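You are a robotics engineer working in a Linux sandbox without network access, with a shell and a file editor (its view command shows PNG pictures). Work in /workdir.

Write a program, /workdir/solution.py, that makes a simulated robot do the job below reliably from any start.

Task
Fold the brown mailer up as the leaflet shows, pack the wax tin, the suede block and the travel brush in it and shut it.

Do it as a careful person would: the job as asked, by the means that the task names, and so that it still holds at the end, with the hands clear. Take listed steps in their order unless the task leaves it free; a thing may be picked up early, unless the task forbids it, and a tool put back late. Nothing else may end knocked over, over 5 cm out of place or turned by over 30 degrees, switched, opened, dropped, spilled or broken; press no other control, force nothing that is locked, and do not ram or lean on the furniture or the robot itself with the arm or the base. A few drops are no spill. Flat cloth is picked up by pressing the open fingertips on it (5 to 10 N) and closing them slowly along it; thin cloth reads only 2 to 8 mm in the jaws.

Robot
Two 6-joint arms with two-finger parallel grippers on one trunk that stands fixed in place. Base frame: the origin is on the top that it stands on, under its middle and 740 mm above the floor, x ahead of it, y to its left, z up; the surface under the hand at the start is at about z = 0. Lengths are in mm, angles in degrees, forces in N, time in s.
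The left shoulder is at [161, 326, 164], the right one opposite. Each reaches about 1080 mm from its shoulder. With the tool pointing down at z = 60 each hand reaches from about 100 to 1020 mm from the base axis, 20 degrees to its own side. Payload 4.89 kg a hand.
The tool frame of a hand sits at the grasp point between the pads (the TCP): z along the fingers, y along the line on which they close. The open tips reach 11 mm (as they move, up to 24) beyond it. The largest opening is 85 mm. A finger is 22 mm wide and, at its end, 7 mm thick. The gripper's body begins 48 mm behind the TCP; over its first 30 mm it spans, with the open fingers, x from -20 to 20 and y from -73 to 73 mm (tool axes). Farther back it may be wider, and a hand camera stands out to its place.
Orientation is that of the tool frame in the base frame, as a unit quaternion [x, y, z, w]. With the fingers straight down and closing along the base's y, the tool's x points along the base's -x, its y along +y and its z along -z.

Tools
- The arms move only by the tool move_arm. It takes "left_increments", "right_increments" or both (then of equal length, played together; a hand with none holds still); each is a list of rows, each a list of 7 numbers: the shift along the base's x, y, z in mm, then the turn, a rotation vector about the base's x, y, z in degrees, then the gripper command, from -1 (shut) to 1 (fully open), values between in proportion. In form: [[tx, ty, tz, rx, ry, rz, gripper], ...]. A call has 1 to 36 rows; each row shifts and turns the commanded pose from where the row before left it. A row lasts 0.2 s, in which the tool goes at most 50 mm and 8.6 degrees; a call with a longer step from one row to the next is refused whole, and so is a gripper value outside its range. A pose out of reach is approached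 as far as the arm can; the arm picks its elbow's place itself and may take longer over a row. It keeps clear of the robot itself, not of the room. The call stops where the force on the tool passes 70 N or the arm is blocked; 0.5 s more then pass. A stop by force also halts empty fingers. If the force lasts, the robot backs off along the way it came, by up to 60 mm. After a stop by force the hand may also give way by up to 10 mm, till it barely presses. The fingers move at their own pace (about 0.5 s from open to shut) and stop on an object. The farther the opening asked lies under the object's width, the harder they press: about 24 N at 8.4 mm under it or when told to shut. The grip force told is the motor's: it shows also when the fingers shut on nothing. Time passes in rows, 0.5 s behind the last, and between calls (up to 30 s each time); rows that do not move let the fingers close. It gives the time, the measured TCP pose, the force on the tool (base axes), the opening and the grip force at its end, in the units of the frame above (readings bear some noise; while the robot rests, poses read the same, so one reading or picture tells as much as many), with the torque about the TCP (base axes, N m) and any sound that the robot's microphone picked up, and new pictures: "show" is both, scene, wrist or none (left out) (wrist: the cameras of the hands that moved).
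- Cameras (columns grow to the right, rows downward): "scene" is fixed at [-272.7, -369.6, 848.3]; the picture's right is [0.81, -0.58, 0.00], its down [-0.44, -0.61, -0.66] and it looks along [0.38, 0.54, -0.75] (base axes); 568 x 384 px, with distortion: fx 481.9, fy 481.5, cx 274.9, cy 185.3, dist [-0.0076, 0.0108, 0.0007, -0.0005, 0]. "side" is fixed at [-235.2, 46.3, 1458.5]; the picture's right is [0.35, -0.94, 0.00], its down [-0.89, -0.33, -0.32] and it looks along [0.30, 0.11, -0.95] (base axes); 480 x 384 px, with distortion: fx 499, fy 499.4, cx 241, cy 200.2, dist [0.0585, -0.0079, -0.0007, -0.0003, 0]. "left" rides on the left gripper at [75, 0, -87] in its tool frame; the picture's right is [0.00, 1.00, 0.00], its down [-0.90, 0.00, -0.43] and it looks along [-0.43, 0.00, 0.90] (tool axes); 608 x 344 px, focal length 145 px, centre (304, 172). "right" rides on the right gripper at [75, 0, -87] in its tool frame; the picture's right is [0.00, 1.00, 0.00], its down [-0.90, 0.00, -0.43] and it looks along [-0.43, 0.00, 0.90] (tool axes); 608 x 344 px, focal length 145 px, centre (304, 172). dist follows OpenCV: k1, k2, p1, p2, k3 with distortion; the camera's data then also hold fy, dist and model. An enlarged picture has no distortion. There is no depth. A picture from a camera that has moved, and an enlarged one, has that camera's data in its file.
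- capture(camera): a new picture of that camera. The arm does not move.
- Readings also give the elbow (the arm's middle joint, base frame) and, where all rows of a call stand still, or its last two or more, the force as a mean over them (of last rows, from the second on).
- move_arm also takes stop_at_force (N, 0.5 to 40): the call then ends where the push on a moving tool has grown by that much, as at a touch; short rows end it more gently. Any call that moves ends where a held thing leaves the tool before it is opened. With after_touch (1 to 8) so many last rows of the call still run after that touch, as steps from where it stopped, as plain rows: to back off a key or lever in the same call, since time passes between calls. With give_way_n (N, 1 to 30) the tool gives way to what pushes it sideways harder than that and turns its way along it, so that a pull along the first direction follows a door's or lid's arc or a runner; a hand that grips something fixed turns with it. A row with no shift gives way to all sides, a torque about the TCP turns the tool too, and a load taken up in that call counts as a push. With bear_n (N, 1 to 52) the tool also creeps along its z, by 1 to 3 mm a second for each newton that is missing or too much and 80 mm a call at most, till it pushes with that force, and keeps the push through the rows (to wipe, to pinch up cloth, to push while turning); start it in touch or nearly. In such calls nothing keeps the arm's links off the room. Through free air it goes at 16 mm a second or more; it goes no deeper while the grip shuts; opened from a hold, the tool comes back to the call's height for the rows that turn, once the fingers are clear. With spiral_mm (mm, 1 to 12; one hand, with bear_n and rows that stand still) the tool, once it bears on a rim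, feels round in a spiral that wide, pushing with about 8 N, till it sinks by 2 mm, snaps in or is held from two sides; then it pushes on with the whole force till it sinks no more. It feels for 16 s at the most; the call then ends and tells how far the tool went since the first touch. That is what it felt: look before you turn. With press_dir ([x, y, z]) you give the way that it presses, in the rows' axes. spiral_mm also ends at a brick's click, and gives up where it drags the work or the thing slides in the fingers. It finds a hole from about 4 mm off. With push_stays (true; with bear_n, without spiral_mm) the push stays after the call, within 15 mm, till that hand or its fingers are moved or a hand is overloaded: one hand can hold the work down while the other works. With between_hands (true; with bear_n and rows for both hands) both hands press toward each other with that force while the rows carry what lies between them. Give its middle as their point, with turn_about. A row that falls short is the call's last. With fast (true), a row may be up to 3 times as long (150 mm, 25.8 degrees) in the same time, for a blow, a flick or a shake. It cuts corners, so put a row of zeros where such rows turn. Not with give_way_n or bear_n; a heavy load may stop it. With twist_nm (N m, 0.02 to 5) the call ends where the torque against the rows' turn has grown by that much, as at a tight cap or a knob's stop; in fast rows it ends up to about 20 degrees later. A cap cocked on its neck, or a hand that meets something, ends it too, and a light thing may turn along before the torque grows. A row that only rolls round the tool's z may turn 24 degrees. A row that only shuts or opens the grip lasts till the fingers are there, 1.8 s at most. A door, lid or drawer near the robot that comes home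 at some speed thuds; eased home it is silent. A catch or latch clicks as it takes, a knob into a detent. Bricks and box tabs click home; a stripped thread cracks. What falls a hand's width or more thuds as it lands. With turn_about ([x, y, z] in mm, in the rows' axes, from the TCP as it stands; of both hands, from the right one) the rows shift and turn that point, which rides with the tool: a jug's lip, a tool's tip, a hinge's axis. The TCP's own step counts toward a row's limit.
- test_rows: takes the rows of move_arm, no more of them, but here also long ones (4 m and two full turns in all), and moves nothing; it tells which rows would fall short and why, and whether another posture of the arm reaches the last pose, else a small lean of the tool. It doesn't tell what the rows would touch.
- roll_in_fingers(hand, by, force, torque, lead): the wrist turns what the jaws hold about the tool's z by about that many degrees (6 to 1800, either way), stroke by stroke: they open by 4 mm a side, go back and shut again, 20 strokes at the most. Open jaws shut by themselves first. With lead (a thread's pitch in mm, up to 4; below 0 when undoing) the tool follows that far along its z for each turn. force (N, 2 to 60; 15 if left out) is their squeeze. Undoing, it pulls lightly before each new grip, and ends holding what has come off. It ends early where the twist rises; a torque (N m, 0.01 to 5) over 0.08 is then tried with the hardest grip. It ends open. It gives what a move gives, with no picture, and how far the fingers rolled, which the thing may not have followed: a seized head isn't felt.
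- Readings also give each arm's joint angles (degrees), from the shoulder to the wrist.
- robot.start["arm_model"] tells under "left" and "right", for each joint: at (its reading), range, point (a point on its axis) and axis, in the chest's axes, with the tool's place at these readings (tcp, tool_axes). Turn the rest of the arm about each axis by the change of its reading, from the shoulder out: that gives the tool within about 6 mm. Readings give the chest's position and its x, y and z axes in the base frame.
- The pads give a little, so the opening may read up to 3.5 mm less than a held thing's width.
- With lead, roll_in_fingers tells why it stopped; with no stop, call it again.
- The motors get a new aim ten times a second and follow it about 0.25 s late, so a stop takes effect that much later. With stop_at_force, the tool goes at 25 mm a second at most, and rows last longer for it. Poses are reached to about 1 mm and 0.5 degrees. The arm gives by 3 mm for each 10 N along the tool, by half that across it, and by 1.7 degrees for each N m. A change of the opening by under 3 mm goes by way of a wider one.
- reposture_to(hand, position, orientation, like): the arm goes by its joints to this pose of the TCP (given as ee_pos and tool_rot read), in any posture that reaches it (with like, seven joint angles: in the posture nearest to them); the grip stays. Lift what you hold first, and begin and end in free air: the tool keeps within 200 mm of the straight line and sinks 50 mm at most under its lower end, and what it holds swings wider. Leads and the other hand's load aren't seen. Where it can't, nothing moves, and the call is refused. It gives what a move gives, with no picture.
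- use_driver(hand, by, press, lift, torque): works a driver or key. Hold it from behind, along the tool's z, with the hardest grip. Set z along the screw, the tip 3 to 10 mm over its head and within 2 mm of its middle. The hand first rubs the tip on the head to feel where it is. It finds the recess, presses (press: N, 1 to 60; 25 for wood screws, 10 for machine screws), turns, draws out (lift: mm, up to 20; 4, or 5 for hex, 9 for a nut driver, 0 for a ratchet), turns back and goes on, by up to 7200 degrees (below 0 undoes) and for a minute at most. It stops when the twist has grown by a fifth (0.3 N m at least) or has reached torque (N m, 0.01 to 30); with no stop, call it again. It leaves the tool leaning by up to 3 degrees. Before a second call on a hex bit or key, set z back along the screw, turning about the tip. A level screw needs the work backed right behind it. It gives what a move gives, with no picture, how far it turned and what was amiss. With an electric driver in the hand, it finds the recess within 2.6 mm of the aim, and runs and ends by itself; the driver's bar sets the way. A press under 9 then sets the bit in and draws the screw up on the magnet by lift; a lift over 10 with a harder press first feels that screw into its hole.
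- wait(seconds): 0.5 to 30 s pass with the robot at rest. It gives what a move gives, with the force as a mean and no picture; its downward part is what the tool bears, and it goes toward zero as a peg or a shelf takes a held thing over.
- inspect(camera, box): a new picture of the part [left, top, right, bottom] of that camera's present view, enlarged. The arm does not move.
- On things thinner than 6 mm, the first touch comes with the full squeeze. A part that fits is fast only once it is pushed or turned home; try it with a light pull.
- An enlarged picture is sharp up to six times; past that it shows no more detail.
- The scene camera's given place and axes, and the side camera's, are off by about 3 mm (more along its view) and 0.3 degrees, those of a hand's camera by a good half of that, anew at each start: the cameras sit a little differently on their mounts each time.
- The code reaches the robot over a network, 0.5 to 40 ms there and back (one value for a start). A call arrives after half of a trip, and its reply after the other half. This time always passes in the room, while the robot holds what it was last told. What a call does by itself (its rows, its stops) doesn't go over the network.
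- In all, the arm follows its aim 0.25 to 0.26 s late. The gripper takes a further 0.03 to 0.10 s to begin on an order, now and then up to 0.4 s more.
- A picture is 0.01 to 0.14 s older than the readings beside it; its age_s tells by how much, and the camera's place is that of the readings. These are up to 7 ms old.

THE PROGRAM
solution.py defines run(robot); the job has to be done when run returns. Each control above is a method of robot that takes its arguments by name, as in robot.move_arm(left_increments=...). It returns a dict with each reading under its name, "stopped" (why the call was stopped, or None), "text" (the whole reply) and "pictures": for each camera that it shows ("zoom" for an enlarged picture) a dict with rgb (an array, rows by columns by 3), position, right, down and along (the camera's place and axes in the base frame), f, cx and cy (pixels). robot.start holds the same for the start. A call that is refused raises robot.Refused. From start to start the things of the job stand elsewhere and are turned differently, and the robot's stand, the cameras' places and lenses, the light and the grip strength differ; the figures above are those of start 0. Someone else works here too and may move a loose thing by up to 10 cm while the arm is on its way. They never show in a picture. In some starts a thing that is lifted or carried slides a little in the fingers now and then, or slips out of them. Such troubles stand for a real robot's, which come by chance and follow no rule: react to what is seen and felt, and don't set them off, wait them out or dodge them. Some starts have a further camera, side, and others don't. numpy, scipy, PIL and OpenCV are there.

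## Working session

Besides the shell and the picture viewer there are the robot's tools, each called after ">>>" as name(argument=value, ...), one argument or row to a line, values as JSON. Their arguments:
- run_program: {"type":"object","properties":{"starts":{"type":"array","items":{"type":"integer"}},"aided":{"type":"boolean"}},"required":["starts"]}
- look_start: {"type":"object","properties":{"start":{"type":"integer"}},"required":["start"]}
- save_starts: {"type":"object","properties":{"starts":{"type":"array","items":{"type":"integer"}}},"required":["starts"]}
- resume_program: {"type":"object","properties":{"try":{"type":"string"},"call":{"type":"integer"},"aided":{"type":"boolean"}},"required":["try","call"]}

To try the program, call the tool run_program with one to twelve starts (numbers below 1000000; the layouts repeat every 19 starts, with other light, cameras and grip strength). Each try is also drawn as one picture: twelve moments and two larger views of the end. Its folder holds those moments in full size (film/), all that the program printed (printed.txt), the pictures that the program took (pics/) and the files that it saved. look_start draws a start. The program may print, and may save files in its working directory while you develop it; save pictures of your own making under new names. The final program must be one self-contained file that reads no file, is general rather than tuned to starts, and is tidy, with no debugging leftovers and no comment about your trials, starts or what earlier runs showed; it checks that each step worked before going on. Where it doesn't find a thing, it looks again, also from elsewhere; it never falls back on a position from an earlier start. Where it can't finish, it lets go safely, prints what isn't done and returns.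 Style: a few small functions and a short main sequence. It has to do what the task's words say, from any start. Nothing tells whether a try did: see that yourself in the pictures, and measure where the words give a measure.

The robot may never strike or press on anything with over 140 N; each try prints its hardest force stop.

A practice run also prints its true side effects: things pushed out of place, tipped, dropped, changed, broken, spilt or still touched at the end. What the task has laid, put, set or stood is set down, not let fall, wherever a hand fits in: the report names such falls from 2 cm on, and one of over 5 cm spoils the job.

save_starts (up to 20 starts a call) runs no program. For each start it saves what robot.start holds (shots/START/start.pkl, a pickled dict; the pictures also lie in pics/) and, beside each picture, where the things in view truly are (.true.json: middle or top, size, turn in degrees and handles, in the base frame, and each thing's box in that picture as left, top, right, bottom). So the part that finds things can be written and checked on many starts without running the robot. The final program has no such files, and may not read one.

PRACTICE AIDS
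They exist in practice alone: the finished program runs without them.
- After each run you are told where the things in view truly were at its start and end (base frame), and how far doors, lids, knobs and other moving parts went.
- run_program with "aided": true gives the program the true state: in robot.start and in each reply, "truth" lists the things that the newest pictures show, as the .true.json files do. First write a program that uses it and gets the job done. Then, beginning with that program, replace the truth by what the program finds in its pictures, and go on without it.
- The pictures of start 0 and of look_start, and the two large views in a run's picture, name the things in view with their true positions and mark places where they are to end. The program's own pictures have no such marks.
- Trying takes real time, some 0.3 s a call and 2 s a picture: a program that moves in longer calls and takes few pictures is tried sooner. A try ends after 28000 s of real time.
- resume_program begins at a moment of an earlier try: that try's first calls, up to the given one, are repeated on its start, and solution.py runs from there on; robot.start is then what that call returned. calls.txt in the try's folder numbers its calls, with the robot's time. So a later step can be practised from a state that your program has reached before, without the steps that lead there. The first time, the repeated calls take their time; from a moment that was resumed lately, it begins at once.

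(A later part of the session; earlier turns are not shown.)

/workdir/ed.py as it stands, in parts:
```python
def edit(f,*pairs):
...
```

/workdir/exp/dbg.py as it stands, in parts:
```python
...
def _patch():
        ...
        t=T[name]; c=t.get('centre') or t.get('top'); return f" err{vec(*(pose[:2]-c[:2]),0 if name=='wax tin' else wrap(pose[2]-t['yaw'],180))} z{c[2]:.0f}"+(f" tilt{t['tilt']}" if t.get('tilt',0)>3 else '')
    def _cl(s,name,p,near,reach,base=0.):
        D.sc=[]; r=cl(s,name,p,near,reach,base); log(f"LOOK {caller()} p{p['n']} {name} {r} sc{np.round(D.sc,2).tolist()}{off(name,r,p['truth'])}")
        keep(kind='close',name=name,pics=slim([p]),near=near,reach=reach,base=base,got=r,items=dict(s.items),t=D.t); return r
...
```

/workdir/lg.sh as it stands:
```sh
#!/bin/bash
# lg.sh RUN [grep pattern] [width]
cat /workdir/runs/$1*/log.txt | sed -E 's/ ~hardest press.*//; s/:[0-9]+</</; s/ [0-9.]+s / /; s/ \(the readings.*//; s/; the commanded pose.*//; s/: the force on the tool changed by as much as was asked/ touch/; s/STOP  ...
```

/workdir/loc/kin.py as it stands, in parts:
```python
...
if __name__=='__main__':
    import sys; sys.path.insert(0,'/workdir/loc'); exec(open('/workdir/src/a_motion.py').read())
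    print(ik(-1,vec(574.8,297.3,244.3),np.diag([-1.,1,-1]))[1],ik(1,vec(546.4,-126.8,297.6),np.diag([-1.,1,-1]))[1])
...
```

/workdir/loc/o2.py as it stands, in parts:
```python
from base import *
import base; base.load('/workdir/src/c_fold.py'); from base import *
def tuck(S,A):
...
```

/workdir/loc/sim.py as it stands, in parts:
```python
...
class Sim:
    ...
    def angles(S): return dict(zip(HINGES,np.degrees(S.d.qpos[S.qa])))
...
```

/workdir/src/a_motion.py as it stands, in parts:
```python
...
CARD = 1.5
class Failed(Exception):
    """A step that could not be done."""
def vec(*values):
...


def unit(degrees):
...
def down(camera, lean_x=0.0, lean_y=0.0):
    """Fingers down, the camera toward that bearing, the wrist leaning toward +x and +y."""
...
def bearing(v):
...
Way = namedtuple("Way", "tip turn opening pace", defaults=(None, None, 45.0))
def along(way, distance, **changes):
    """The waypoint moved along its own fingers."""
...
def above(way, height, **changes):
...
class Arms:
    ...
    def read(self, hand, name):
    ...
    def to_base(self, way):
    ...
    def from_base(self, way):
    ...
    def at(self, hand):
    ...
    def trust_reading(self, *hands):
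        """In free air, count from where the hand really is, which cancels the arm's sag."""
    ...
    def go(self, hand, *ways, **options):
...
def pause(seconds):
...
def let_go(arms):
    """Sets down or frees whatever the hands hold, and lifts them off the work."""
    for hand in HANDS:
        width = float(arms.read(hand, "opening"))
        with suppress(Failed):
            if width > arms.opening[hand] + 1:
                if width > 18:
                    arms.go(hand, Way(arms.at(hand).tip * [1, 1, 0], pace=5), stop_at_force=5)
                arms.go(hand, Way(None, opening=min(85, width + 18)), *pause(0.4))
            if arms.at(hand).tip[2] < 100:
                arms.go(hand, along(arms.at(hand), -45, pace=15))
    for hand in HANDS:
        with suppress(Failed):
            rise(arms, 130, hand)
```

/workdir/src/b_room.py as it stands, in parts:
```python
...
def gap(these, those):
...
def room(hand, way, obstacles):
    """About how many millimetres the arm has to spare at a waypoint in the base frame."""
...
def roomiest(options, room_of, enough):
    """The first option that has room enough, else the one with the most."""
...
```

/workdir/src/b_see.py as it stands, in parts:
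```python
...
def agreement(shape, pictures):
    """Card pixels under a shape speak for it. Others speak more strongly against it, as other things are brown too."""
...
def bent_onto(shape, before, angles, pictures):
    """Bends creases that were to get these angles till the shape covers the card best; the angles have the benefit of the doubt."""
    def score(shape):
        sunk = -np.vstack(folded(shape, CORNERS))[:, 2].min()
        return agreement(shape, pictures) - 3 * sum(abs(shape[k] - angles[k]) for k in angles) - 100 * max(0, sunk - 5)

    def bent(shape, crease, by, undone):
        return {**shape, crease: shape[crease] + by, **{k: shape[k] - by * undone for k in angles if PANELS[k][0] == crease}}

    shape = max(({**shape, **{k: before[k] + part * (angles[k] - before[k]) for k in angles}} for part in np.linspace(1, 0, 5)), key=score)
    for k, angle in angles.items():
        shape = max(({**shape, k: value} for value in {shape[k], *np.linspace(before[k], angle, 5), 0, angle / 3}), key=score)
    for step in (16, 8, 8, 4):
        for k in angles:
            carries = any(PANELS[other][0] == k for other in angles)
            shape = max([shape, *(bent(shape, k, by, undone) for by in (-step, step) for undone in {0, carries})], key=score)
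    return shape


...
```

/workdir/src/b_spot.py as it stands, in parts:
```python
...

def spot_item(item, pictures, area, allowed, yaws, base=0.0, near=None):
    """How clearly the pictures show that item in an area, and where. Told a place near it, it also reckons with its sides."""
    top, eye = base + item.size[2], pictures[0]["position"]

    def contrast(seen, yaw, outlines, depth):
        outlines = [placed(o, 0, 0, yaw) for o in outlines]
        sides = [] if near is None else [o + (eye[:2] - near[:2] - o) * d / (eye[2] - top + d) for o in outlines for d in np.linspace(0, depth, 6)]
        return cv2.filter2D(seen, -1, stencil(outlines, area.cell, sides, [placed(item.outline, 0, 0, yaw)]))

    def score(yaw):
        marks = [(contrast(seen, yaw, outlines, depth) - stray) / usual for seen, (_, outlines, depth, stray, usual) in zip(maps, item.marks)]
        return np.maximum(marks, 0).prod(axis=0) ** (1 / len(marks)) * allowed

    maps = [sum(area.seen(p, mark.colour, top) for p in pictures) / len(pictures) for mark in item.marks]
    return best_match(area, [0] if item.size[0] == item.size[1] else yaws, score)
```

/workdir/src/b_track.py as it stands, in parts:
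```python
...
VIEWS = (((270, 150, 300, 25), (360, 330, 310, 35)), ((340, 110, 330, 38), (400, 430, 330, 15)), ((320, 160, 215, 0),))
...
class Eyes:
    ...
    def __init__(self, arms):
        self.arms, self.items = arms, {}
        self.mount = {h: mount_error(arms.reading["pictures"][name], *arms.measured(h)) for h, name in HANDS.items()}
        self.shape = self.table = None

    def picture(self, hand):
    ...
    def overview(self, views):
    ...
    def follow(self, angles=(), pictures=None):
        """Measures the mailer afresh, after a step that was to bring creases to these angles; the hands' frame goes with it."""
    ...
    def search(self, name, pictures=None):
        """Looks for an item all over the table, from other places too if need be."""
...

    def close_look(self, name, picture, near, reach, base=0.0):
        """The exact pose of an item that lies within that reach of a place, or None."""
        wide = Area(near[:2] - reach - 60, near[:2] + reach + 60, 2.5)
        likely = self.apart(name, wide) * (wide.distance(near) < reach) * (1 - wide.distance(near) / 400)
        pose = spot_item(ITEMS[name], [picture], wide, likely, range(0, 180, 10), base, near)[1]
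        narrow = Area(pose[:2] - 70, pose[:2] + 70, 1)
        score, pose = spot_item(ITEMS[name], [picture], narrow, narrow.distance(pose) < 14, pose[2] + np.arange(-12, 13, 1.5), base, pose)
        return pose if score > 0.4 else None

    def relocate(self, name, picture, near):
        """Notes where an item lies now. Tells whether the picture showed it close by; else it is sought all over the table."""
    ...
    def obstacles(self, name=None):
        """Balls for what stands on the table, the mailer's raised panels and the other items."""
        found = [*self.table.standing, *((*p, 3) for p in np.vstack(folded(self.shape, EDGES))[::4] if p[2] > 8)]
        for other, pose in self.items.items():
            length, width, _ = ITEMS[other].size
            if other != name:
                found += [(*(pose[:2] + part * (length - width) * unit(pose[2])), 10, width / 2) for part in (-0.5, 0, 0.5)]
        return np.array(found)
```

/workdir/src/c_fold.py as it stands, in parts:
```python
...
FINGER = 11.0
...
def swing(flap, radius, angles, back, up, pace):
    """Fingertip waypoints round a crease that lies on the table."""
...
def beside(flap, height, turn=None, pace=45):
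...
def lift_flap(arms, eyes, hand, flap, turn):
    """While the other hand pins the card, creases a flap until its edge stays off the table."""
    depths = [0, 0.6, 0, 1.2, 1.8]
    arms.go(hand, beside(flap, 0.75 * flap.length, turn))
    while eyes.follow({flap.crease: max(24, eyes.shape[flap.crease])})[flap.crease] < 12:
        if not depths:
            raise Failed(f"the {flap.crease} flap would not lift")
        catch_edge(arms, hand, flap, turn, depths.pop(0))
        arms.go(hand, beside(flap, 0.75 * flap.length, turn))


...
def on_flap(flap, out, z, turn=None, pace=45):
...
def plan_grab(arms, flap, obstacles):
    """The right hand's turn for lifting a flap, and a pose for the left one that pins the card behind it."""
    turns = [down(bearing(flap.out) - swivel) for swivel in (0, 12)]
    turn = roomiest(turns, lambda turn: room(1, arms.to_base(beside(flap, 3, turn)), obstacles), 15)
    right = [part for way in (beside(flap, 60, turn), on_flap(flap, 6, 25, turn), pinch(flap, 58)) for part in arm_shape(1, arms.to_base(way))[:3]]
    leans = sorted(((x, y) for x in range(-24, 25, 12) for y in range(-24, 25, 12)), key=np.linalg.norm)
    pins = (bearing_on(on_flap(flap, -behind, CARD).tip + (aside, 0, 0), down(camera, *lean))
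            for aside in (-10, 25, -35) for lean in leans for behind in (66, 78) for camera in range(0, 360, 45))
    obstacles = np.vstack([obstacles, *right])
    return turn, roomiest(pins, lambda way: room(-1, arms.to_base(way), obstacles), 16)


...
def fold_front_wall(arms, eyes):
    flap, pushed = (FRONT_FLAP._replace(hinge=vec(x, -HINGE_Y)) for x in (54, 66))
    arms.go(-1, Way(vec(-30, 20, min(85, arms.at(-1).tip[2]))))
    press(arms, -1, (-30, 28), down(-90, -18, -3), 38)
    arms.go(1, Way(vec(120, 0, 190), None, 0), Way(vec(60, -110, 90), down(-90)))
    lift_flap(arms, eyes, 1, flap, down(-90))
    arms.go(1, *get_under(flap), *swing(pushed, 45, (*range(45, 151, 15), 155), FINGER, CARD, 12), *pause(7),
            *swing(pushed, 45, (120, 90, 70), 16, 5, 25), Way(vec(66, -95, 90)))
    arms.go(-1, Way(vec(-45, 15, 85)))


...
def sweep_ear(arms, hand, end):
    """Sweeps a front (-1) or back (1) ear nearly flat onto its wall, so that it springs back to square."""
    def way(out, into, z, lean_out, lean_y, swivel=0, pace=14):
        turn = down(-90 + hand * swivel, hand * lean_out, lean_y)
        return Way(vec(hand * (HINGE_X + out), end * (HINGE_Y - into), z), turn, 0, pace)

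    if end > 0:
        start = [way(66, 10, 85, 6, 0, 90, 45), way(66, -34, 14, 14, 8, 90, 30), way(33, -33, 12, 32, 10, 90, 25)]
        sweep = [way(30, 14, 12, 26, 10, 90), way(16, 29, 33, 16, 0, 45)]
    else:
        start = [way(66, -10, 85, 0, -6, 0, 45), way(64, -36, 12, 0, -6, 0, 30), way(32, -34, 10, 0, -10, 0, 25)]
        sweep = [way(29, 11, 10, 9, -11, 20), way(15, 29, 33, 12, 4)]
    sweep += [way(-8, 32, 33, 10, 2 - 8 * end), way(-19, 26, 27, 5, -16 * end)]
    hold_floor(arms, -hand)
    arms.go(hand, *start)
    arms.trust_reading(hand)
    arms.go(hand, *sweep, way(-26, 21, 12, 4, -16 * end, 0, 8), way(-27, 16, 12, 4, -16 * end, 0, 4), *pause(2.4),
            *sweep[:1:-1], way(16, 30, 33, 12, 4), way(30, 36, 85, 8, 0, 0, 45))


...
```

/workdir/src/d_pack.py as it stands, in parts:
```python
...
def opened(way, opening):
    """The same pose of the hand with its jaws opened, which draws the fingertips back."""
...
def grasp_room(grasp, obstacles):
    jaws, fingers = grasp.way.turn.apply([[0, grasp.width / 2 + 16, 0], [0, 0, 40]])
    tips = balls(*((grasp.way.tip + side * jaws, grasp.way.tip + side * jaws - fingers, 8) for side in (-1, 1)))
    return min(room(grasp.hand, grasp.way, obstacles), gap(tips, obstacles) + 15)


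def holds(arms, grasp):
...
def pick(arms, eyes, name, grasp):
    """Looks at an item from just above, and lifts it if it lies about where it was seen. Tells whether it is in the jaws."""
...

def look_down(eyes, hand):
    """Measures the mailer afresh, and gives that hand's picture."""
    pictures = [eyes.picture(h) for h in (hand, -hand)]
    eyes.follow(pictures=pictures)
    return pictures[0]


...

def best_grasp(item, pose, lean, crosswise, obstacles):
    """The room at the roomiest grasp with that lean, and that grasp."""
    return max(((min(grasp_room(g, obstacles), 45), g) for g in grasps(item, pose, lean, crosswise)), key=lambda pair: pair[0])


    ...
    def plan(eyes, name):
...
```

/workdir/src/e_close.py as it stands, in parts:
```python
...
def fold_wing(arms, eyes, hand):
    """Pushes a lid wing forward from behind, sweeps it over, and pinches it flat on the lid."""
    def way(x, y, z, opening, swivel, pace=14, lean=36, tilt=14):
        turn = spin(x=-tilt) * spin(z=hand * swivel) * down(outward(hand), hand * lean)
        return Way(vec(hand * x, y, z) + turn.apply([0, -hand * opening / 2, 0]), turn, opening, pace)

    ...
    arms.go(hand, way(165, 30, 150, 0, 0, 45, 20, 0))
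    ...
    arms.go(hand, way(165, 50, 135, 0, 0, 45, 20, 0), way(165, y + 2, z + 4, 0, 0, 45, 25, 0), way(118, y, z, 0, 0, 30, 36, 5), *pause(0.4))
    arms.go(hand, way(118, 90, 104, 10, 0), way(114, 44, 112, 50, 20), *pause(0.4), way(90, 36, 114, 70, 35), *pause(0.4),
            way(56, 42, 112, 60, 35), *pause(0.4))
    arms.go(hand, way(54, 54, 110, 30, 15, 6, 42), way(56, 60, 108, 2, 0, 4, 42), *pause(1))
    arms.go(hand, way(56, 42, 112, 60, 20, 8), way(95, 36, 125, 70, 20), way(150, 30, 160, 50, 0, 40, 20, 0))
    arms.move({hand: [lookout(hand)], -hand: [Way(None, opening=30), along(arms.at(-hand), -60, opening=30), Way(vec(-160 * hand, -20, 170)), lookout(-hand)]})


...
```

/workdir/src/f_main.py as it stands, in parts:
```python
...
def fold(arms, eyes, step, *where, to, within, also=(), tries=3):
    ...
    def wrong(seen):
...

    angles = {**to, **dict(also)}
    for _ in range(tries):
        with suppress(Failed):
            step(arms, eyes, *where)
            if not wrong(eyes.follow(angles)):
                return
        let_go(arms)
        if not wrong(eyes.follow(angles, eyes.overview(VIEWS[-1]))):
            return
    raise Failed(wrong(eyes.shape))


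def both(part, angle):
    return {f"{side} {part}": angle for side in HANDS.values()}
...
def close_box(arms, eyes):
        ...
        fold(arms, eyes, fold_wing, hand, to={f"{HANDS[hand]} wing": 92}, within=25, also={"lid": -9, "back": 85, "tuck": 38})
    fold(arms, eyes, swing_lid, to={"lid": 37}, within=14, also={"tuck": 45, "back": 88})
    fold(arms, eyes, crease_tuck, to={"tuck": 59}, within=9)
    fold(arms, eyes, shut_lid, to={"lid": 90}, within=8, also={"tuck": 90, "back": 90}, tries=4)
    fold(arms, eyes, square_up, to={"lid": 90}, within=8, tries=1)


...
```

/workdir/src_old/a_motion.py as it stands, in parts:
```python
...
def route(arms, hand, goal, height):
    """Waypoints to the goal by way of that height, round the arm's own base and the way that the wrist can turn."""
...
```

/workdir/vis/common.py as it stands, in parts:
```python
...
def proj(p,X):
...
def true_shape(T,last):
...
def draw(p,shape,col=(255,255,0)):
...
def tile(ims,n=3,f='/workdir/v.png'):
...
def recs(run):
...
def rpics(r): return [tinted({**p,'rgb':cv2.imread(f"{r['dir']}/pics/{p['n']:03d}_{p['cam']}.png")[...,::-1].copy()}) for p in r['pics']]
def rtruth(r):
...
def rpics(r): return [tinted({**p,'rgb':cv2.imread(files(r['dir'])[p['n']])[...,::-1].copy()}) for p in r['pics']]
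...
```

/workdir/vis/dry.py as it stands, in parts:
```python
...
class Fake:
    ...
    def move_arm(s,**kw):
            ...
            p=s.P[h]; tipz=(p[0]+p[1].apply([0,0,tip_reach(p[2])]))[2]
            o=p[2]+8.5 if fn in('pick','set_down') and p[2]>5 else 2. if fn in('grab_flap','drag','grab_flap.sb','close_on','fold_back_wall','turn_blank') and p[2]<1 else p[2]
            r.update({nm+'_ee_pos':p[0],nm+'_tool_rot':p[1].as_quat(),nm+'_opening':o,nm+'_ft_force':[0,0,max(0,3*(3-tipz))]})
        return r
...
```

View /workdir/v.png

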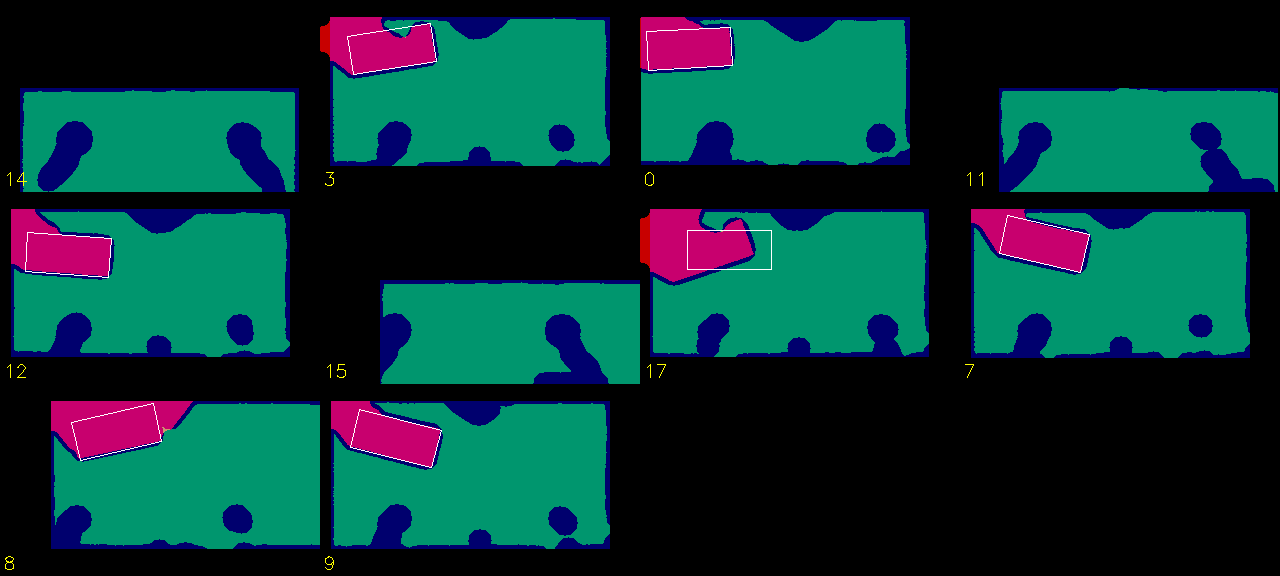

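```bash
cd /workdir; grep -l test_rows exp/* | head; grep -h -B2 -A6 test_rows $(grep -l test_rows exp/* | tail -1) | head -40 | cut -c1-220; for f in $(grep -l test_rows runs/*/calls.txt | head -30); do d=$(dirname $f); echo $d $(grep -c test_rows $f) $(ls $d | tr '\n' ' ' | cut -c1-100); done | tail -5; grep -h -i "would\|short" runs/00*/printed.txt runs/01*/printed.txt runs/02*/printed.txt 2>/dev/null | cut -c1-330 | awk '!s[substr($0,length($0)-60)]++' | head -8
```

```text
exp/e7.py
        p0,R0=b.cmd[h]; rv=np.degrees(Rot.from_matrix(R@R0.T).as_rotvec())
        rows=[[*(p-p0)*[1,1,0],*rv,-1],[0,0,p[2]-p0[2],0,0,0,-1]]
        r=robot.test_rows(**{h+'_increments':[[float(x) for x in q] for q in rows]})
        print(h,p,{k:v for k,v in r.items()})
    test('left',V(60,0,30),DOWN); test('left',V(0,0,30),DOWN); test('left',V(330,-200,400),DOWN); test('left',V(81,-286,20),DOWN);test('right',V(81,-286,20),DOWN); test('left',V(-300,0,20),DOWN)
runs/009_start11 6 calls.txt film.png printed.txt solution.py
runs/009_start14 6 calls.txt film.png printed.txt solution.py
runs/009_start15 6 calls.txt film.png printed.txt solution.py
runs/009_start16 6 calls.txt film.png printed.txt solution.py
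runs/009_start8 6 calls.txt film.png printed.txt solution.py
left [60.  0. 30.] {'stopped': None, 'text': "left hand would fall short: row 2 (row 2: the arm would meet the robot's body; short by 205.0 mm and 0.0 degrees; no clear posture reaches the last pose from here)", 'left hand would fall short': "row 2 (row 2: the arm would meet the robot's body; short by 205.0 mm and 0.0 degrees; n
left [ 0.  0. 30.] {'stopped': None, 'text': "left hand would fall short: row 1, 2 (row 1: the arm would meet the robot's body; short by 23.0 mm and 5.0 degrees; no clear posture reaches the last pose from here)", 'left hand would fall short': "row 1, 2 (row 1: the arm would meet the robot's body; short by 23.0 mm and 5.0 degree
left [ 330. -200.  400.] {'stopped': None, 'text': 'left hand would fall short: row 1, 2 (row 1: the arm would meet the other arm; short by 80.0 mm and 18.0 degrees; no clear posture reaches the last pose from here; it does with the tool turned by [-30.0, 0.0, 0.0] degrees about the base axes)', 'left hand would fall short': 'ro
left [  81. -286.   20.] {'stopped': None, 'text': 'left hand would fall short: row 1, 2 (row 1: the arm would meet the other arm; short by 37.0 mm and 6.0 degrees; no clear posture reaches the last pose from here)', 'left hand would fall short': 'row 1, 2 (row 1: the arm would meet the other arm; short by 37.0 mm and 6.0 degree
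right [  81. -286.   20.] {'stopped': None, 'text': "right hand would fall short: row 2 (row 2: the arm would meet the robot's body; short by 252.0 mm and 0.0 degrees; no clear posture reaches the last pose from here; it does with the tool turned by [-30.0, 0.0, 0.0] degrees about the base axes)", 'right hand would fall short': 
left [-300.    0.   20.] {'stopped': None, 'text': "left hand would fall short: row 1, 2 (row 1: the arm would meet the robot's body; short by 255.0 mm and 35.0 degrees; another posture of the arm reaches the last pose)", 'left hand would fall short': "row 1, 2 (row 1: the arm would meet the robot's body; short by 255.0 mm and 3
left [60.  0. 30.] {'stopped': None, 'text': "left hand would fall short: row 2 (row 2: the arm would meet the robot's body; short by 197.0 mm and 0.0 degrees; no clear posture reaches the last pose from here)", 'left hand would fall short': "row 2 (row 2: the arm would meet the robot's body; short by 197.0 mm and 0.0 degrees; n
left [ 0.  0. 30.] {'stopped': None, 'text': "left hand would fall short: row 1, 2 (row 1: the arm would meet the robot's body; short by 22.0 mm and 5.0 degrees; no clear posture reaches the last pose from here)", 'left hand would fall short': "row 1, 2 (row 1: the arm would meet the robot's body; short by 22.0 mm and 5.0 degree
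```

```bash
cd /workdir/vis; cat > v7.py <<'E'
from common import *
ims=[];ms=[]
for a in sys.argv[1:]:
    run,t=a.split(':'); r=min((r for r in recs(run.replace('_','_start')) if r['kind']=='follow'),key=lambda r:abs(r['t']-int(t))); s=r['seen']; ts=true_shape(rtruth(r),s)
    for p in rpics(r):
        c=proj(p,(s['x'],s['y'],40)).astype(float); cut=lambda im,k=cv2.INTER_NEAREST:cv2.resize(cv2.getRectSubPix(im,(150,100),tuple(c.round()+.5)),None,fx=2,fy=2,interpolation=k)
        ims.append(cut(p['rgb'],cv2.INTER_CUBIC)); m=np.uint8(np.dstack([p['card']*127+128]*3)); ms.append(cut(draw({**p,'rgb':draw({**p,'rgb':m},ts,(0,255,0))},s,(255,0,255))))
tile(ims+ms,len(ims))
E
python3 v7.py 035_7:621 035_11:697; cd ..; for s in 7 11 0; do ./lg.sh 035_start$s 'shut_lid|tuck_in|crease_tuck|square_up' 120 | sed -E 's/ c[0-9]+ [a-z_<]+ / /' | head -11 | tr '\n' '|'; echo; done
```

```text
576   R[1 76 50]|577   R[-5 57 46]|577 SEE crease_tuck<fold p293 [249 -15 -85] 340/373 err[-1.  -0.4  0.2]|586   L[-1 -45 68]|588   L[-1 -45 68]|592   L[-159 79 216]|595   L[1 -7 166]|600   L[0 -58 70] lF[0 -6 3] rF[0 5 -3]|604   R[25 11 83] rF[-1 0 3]|605   L[-1 -95 88]|613   R[25 -9 67] rF[-1 1 3]|
653   R[-1 76 48]|654   R[-4 57 48]|654 SEE crease_tuck<fold p347 [248 -14 -88] 368/394 err[ 0.7 -1.9 -0.5]|663   L[0 -42 67]|665   L[0 -42 67]|668   L[-159 79 214]|672   L[0 -5 166]|677   L[0 -58 69]|680   R[25 9 85]|682   L[1 -97 87]|690   R[25 -11 68]|
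605   R[-1 74 49]|606   R[-4 59 48]|606 SEE crease_tuck<fold p327 [260 -12 -87] 313/362 err[-0.6 -0.5  0.2]|614   L[1 -42 65]|616   L[1 -42 65]|620   L[-161 79 212] e[-0.7 -0.6 -3.1]|623   L[-1 -5 165]|628   L[1 -58 69] lF[0 -7 4] rF[0 8 -2]|632   R[24 11 83] rF[1 0 2]|634   L[1 -95 86] rF[1 2 2]|641   R[25 -9 68]|
```

View /workdir/v.png

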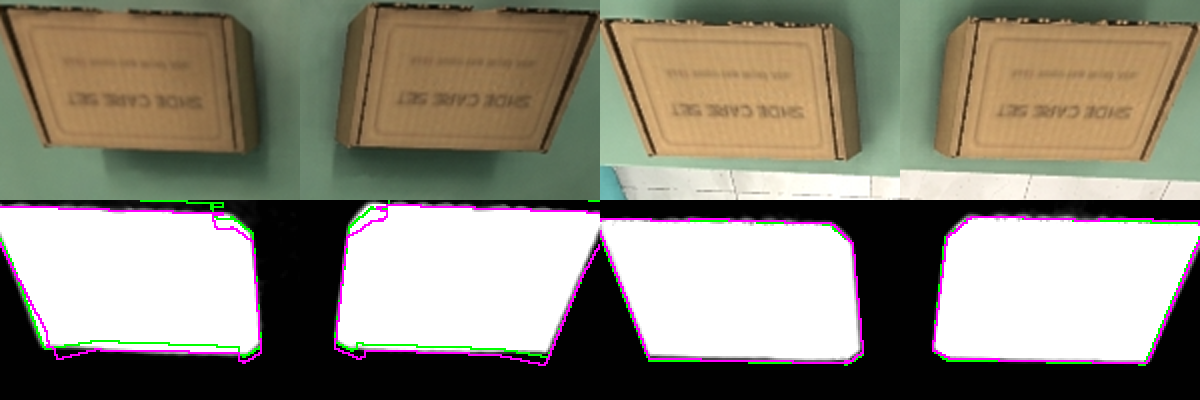

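```bash
cd /workdir; cat > /tmp/e.py <<'E'
from ed import edit
edit('a_motion.py',('''        width = float(arms.read(hand, "opening"))
        with suppress(Failed):
            if width > arms.opening[hand] + 1:
                if width > 18:
                    arms.go(hand, Way(arms.at(hand).tip * [1, 1, 0], pace=5), stop_at_force=5)
                arms.go(hand, Way(None, opening=min(85, width + 18)), *pause(0.4))
''','''        width = float(arms.read(hand, "opening"))
        with suppress(Failed):
            if width > 1 and arms.read(hand, "finger_force") > 2:
                if width > 18:
                    arms.go(hand, Way(arms.at(hand).tip * [1, 1, 0], pace=5), stop_at_force=5)
                arms.go(hand, Way(None, opening=min(85, width + 18)), *pause(0.4))
'''))
edit('b_see.py',('''        return agreement(shape, pictures) - 3 * sum(abs(shape[k] - angles[k]) for k in angles) - 100 * max(0, sunk - 5)
''','''        overbent = sum(max(0, shape[k] - max(0, before[k], angles[k]) - 8) for k in angles)
        return agreement(shape, pictures) - 3 * sum(abs(shape[k] - angles[k]) for k in angles) - 100 * (max(0, sunk - 5) + overbent)
'''),('5), 0, angle / 3})','5), 0, angle / 3, -angle / 2})'))
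edit('b_track.py',('self.arms, self.items = arms, {}','self.arms, self.items, self.shunned = arms, {}, []'),
('''        """Balls for what stands on the table, the mailer's raised panels and the other items."""
        found = [*self.table.standing, ''','''        """Balls for what stands on the table, places where an arm got stuck, the mailer's raised panels and the other items."""
        found = [*self.table.standing, *self.shunned, '''))
edit('c_fold.py',('''        arms.go(hand, beside(flap, 0.75 * flap.length, turn))


def get_under''','''        arms.go(hand, beside(flap, 0.75 * flap.length, turn))
    arms.trust_reading(hand)


def get_under'''),
('''    turns = [down(bearing(flap.out) - swivel) for swivel in (0, 12)]
    turn = roomiest(turns, lambda turn: room(1, arms.to_base(beside(flap, 3, turn)), obstacles), 15)
''','''    turns = [down(bearing(flap.out), -lean * flap.out[1]) for lean in (0, 6, 12)]
    turn = roomiest(turns, lambda turn: min(room(1, arms.to_base(way), obstacles) for way in (beside(flap, 3, turn), on_flap(flap, 6, 25, turn))), 10)
'''),
('''    arms.go(1, *get_under(flap), *swing(pushed, 45, (*range(45, 151, 15), 155), FINGER, CARD, 12), *pause(7),
            *swing(pushed, 45, (120, 90, 70), 16, 5, 25), Way(vec(66, -95, 90)))
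''','''    arms.go(1, *get_under(flap), *swing(pushed, 45, range(45, 136, 15), FINGER, CARD, 12))
    arms.trust_reading(1)
    arms.go(1, *swing(pushed, 45, (143, 151), FINGER, CARD, 12), *pause(7), *swing(pushed, 45, (120, 90, 70), 16, 5, 25), Way(vec(66, -95, 90)))
'''),
('way(64, -36, 12, 0, -6, 0, 30), way(32, -34, 10, 0, -10, 0, 25)]','way(64, -41, 12, 0, -6, 0, 30), way(32, -40, 10, 0, -10, 0, 25)]'))
edit('d_pack.py',('return min(room(grasp.hand, grasp.way, obstacles), gap(tips, obstacles) + 15)','return min(gap(tips, obstacles) + 15, *(room(grasp.hand, above(grasp.way, z), obstacles) for z in (0, 70)))'),
(('def look_down','def best_grasp'),'''def lower(arms, hand, goal):
    """Lowers a held item until it touches. If it lands high up, on a wall, it is tried nearer to the mailer's middle."""
    for nudge in (0, 8, 16):
        way = goal._replace(tip=goal.tip - vec(*nudge * unit(bearing(goal.tip)), 0))
        arms.trust_reading(hand)
        arms.go(hand, above(way, 78))
        arms.go(hand, above(way, -7, pace=4.5), stop_at_force=4)
        if arms.at(hand).tip[2] < way.tip[2] + 28:
            return way
        arms.go(hand, above(way, 80))
    raise Failed("something is in the way")


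def set_down(arms, eyes, name, grasp, goal):
    """Carries the held item low over a place, sets it down there and sees where it lies."""
    hand, free = grasp.hand, grasp.width + 7
    arms.go(hand, *route(arms, hand, above(goal, 80), 80, eyes.obstacles(name)))
    if not holds(arms, grasp):
        eyes.search(name)
        return
    goal = lower(arms, hand, goal)
    arms.go(hand, Way(None, opening=free), *pause(0.4), above(opened(goal, free), 75, pace=25))
    pictures = [eyes.picture(h) for h in (hand, -hand)]
    eyes.follow(pictures=pictures)
    eyes.relocate(name, pictures[0], arms.to_base(goal).tip)


def handle(arms, eyes, name, plan):
    """Moves an item for as long as plan(eyes, name) gives a grasp and a place for it."""
    for _ in range(10):
        move = plan(eyes, name)
        if move is None:
            eyes.shunned.clear()
            return
        grasp, place = move
        try:
            if pick(arms, eyes, name, grasp):
                set_down(arms, eyes, name, grasp, arms.from_base(place))
        except Failed:
            eyes.shunned.append((*along(arms.to_base(arms.at(grasp.hand)), -200).tip, 0))
            let_go(arms)
    raise Failed(f"the {name} could not be moved")


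'''))
edit('b_track.py',('def close_look(self, name, picture, near, reach, base=0.0):','def close_look(self, name, picture, near, reach):'),
('range(0, 180, 10), base, near)[1]','range(0, 180, 10), near)[1]'),('np.arange(-12, 13, 1.5), base, pose)','np.arange(-12, 13, 1.5), pose)'))
edit('b_spot.py',('yaws, base=0.0, near=None)','yaws, near=None)'),('top, eye = base + item.size[2],','top, eye = item.size[2],'))
edit('e_close.py',('''way(114, 44, 112, 50, 20), *pause(0.4), way(90, 36, 114, 70, 35), *pause(0.4),
            way(56, 42, 112, 60, 35), *pause(0.4))''','''way(116, 46, 110, 50, 20), *pause(0.4), way(106, 27, 112, 54, 35), way(88, 19, 113, 54, 35),
            way(66, 23, 113, 54, 35), way(56, 42, 112, 56, 32), *pause(0.4))'''),
('-hand: [Way(None, opening=30), along(','-hand: [Way(None, opening=30), *pause(0.6), along('))
edit('f_main.py',('''    angles = {**to, **dict(also)}
    for _ in range(tries):
        with suppress(Failed):
            step(arms, eyes, *where)
            if not wrong(eyes.follow(angles)):
                return
        let_go(arms)
        if not wrong(eyes.follow(angles, eyes.overview(VIEWS[-1]))):
            return
    raise Failed(wrong(eyes.shape))
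''','''    angles = {**to, **dict(also)}
    for _ in range(tries):
        with suppress(Failed):
            step(arms, eyes, *where)
            if not wrong(eyes.follow(angles)):
                break
        let_go(arms)
        if not wrong(eyes.follow(angles, eyes.overview(VIEWS[-1]))):
            break
    else:
        raise Failed(wrong(eyes.shape))
    eyes.shape.update(angles)
'''),('to={"tuck": 59}, within=9)','to={"tuck": 62}, within=11)'),
('to={"lid": 90}, within=8, also={"tuck": 90, "back": 90}, tries=4)','to={"lid": 90, "tuck": 90}, within=13, tries=4)'),('to={"lid": 90}, within=8, tries=1)','to={"lid": 90}, within=13, tries=1)'),
('also={"tuck": 45, "back": 88})','also={"tuck": 45, "back": 90})'))
E
python3 /tmp/e.py; sed -i 's/def _cl(s,name,p,near,reach,base=0.):/def _cl(s,name,p,near,reach,base=0.):/; s/r=cl(s,name,p,near,reach,base)/r=cl(s,name,p,near,reach)/' exp/dbg.py; cd vis; sed -i "s/r.update({nm+'_ee_pos'/r.update({nm+'_finger_force':20*(o>p[2]),nm+'_ee_pos'/; s/fn in('pick','set_down') and/fn in('pick','set_down','lower') and/" dry.py; python3 pg.py | awk '{printf "%s ", $0; if (NR%2==0) print ""}' | sed 's/swivel 0 //g' | grep '^8\| 9 \|^2\|^16'; time python3 dry.py all | cut -c1-280
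```

```text
2 pin [ 27.3 134.9] behind 78 wrist [-11.4 -12. ] room 22 3 pin [ 27.3 134.9] behind 78 wrist [-11.4 -12. ] room 22 
8 pin [ 66.2 141.9] behind 66 wrist [-21.1 -23.4] room 18 9 pin [ 26.4 127.3] behind 78 wrist [-23.4  -0. ] room 20 
16 pin [-10.9   7.3] behind 66 wrist [10.8 23.4] room 9 17 pin [ 27.3 134.9] behind 78 wrist [-11.4 -12. ] room 22 multiprocessing.pool.RemoteTraceback: 
"""
Traceback (most recent call last):
  File "/workdir/vis/dry.py", line 57, in one
    R=Fake(k); R.k=k; Perfect.out=[]; common.Eyes=Perfect; t=time.time(); common.print=lambda *a:Perfect.out.append('' if 'folded' in a[0] else str(a)); run(R)
                                                                                                                                                         ~~~^^^
  File "/workdir/src/f_main.py", line 112, in run
    fold_tray(arms, eyes)
    ~~~~~~~~~^^^^^^^^^^^^
  File "/workdir/src/f_main.py", line 89, in fold_tray
    fold(arms, eyes, fold_back_wall, to={"back": 81, "lid": -38}, within=14, also={"tuck": 40, **both("back ear", -12)}, tries=4)
    ~~~~^^^^^^^^^^^^^^^^^^^^^^^^^^^^^^^^^^^^^^^^^^^^^^^^^^^^^^^^^^^^^^^^^^^^^^^^^^^^^^^^^^^^^^^^^^^^^^^^^^^^^^^^^^^^^^^^^^^^^^^^^
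  File "/workdir/src/f_main.py", line 73, in fold
    step(arms, eyes, *where)
    ~~~~^^^^^^^^^^^^^^^^^^^^
  File "/workdir/src/c_fold.py", line 167, in fold_back_wall
    fetch_blank(arms, eyes)
    ~~~~~~~~~~~^^^^^^^^^^^^
  File "/workdir/src/f_main.py", line 47, in fetch_blank
    clear_away(arms, eyes, footprint(eyes.table, [flat(*pose) for _, poses in ways for pose in poses], 35))
    ~~~~~~~~~~^^^^^^^^^^^^^^^^^^^^^^^^^^^^^^^^^^^^^^^^^^^^^^^^^^^^^^^^^^^^^^^^^^^^^^^^^^^^^^^^^^^^^^^^^^^^^
  File "/workdir/src/d_pack.py", line 136, in clear_away
    handle(arms, eyes, name, plan)
    ~~~~~~^^^^^^^^^^^^^^^^^^^^^^^^
  File "/workdir/src/d_pack.py", line 79, in handle
    move = plan(eyes, name)
  File "/workdir/src/d_pack.py", line 133, in plan
    return setting_aside(eyes, name, taken)
  File "/workdir/src/d_pack.py", line 113, in setting_aside
    item, obstacles = ITEMS[name], eyes.obstacles(name)
                                   ~~~~~~~~~~~~~~^^^^^^
  File "/workdir/src/b_track.py", line 114, in obstacles
    found = [*self.table.standing, *self.shunned, *((*p, 3) for p in np.vstack(folded(self.shape, EDGES))[::4] if p[2] > 8)]
                                    ^^^^^^^^^^^^
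AttributeError: 'Perfect' object has no attribute 'shunned'
"""

The above exception was the direct cause of the following exception:

Traceback (most recent call last):
  File "/workdir/vis/dry.py", line 61, in <module>
    for o in Pool(2).imap(one,range(19) if sys.argv[1]=='all' else map(int,sys.argv[1].split(','))): print(o)
             ~~~~~~~~~~~~^^^^^^^^^^^^^^^^^^^^^^^^^^^^^^^^^^^^^^^^^^^^^^^^^^^^^^^^^^^^^^^^^^^^^^^^^^
AttributeError: 'Perfect' object has no attribute 'shunned'

real	0m0.810s
user	0m0.870s
sys	0m0.132s
```

```bash
cd /workdir; wc -l src/*.py; cat vis/dry.py
```

```text
  192 src/a_motion.py
   96 src/b_room.py
  185 src/b_see.py
   89 src/b_spot.py
  119 src/b_track.py
  301 src/c_fold.py
  160 src/d_pack.py
   96 src/e_close.py
  118 src/f_main.py
 1356 total
# kinematic dry run with perfect sight: clearances along every row
from common import *
import common,inspect,collections
NO=balls(((2000,0,0),(2000,0,10),1))
TUNED='fold_front_wall hold_floor sweep_ear right_walls lift_side roll_side catch_edge grip_side fold_wing swing_lid back_up crease_tuck tuck_in shut_lid square_up'.split()
class Fake:
    Refused=KeyError
    def __init__(s,k):
        s.L=LAY[str(k)]; st=pickle.load(open(f'/workdir/shots/{k}/start.pkl','rb')); s.start=st; s.P={h:[np.array(st[n+'_ee_pos']),Rotation.from_quat(st[n+'_tool_rot']),85.] for h,n in HANDS.items()}
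        s.worst={}; s.why={}; s.t=0; s.held={-1:0,1:0}; s.leaf=NO; s.calls=0
        if s.L['leaf'] or s.L['box'][2]<0:
            l=s.L['leaf'] or {2:(455,335,-79),13:(465,385,-86),17:(470,350,-90)}[k]; s.l=l
            s.leaf=np.array([(*placed(np.array([[u,-96+z*.45]]),*l)[0],z,4) for u in range(-210,211,30) for z in range(5,266,26)])
        else: s.l=None
    def move_arm(s,**kw):
        fs=[f.function for f in inspect.stack(0)]; fn=next(f for f in fs[1:] if f not in('move','go','press','bear','rise','push_till_click','stand_by','<dictcomp>'))+('.sb' if 'stand_by' in fs else ''); s.calls+=1
        n=len(next(v for k,v in kw.items() if 'incr' in k)); assert n<=36
        for i in range(n):
            for h,nm in HANDS.items():
                if nm+'_increments' in kw:
                    r=np.array(kw[nm+'_increments'][i]); assert np.linalg.norm(r[:3])<=50 and np.linalg.norm(r[3:6])<=8.6; p=s.P[h]; s.P[h]=[p[0]+r[:3],spin(*r[3:6])*p[1],(r[6]+1)*42.5]
            s.t+=.2
            if not CHECK or fn.split('.')[0] in CHECK:
                W={h:Way(p[0]+p[1].apply([0,0,tip_reach(p[2])]),p[1]) for h,p in s.P.items()}; S={h:arm_shape(h,w) for h,w in W.items()}; B={h:np.vstack(S[h][:3]) for h in S}
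                v={'arms':gap(B[1],B[-1])}
                for h,nm in HANDS.items():
                    if nm+'_increments' in kw: v.update({nm[0]+'joint':2*S[h][3],nm[0]+'self':gap(S[h][0],S[h][2])-45,nm[0]+'mast':gap(B[h],MAST),nm[0]+'leaf':gap(S[h][2],s.leaf)})
                for k,x in v.items():
                    if x<s.worst.get((fn,k),99) and not(k=='arms' and fn in TUNED): s.worst[fn,k]=x; s.why[fn,k]=f"({'+'.join(a[0] for a in kw if 'incr' in a)} c{s.calls} {i}/{n} L{W[-1].tip.round().astype(int)} R{W[1].tip.round().astype(int)})" if k=='arms' else ''
        s.t+=.5; r={'stopped':None,'text':'click','time':s.t}
        for h,nm in HANDS.items():
            p=s.P[h]; tipz=(p[0]+p[1].apply([0,0,tip_reach(p[2])]))[2]
            o=p[2]+8.5 if fn in('pick','set_down','lower') and p[2]>5 else 2. if fn in('grab_flap','drag','grab_flap.sb','close_on','fold_back_wall','turn_blank') and p[2]<1 else p[2]
            r.update({nm+'_finger_force':20*(o>p[2]),nm+'_ee_pos':p[0],nm+'_tool_rot':p[1].as_quat(),nm+'_opening':o,nm+'_ft_force':[0,0,max(0,3*(3-tipz))]})
        return r
CHECK=None if len(sys.argv)<3 else sys.argv[2].split(',')
class Perfect(Eyes):
    def __init__(s,arms): s.arms=arms; s.items={}
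    def picture(s,h): return None
    def survey(s):
        R=s.arms.robot; s.overview(VIEWS[0]); s.shape=flat(*R.L['box']); s.follow(); s.items={n:vec(*R.L[k]) for n,k in zip(ITEMS,('tin','block','brush'))}; s.items['wax tin'][2]=0
        k=R.k; edge={11:320,14:320,15:320,16:275}.get(k,675); T=s.table=Table.__new__(Table); Area.__init__(T,(-200,-800),(760,800),5); T.edge=edge
        T.top=(T.xy[...,0]<edge)&(T.xy[...,1]<{8:550,11:600,16:555}.get(k,690))&(T.xy[...,1]>-700); T.tall=T.marked([placed(oblong(420,193),*R.l)] if R.l else [])>0; T.bare=T.top&~T.tall&(T.distance(pan_axis(1))>70)&(T.distance(pan_axis(-1))>70)
        rim=T.xy[T.tall&(T.clearance(~T.tall)<40)][::60]; s.arms.standing=T.standing=[(*xy, z, 15) for xy in rim for z in (20, 75, 130, 185, 240)]
    def follow(s,angles=(),pictures=None):
        if inspect.stack(0)[1].function=='lift_flap':
            s.flip=not getattr(s,'flip',False)
            if s.flip and s.shape[next(iter(angles))]<12: return s.shape
            s.flip=False
        s.shape.update(angles); s.arms.set_frame(*s.pose()); return s.shape
    def close_look(s,name,p,near,reach,base=0):
        if base>0: return None
        if inspect.stack(0)[2].function=='pick': s.g=inspect.stack(0)[2].frame.f_locals['grasp']; return s.items[name]
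        yaw=s.items[name][2]+bearing(s.arms.measured(s.g.hand)[1].apply([0,1,0]))-bearing(s.g.way.turn.apply([0,1,0]))
        s.out.append(f"{name.split()[1]}{s.g.lean}/{grasp_room(s.g,s.obstacles(name)):.0f}"+('' if np.linalg.norm(near[:2]-s.pose()[:2])<60 else f">{near[0]:.0f},{near[1]:.0f}")); return vec(*near[:2],0 if name=='wax tin' else yaw)
def one(k):
    R=Fake(k); R.k=k; Perfect.out=[]; common.Eyes=Perfect; t=time.time(); common.print=lambda *a:Perfect.out.append('' if 'folded' in a[0] else str(a)); run(R)
    return f"{k} t{R.t:.0f} c{time.time()-t:.0f} "+' '.join(Perfect.out)+' ! '+' '.join(f'{f}:{w}={v:.0f}{R.why[f,w]}' for (f,w),v in R.worst.items() if v<0)
if __name__=='__main__':
    from multiprocessing import Pool
    for o in Pool(2).imap(one,range(19) if sys.argv[1]=='all' else map(int,sys.argv[1].split(','))): print(o)
```

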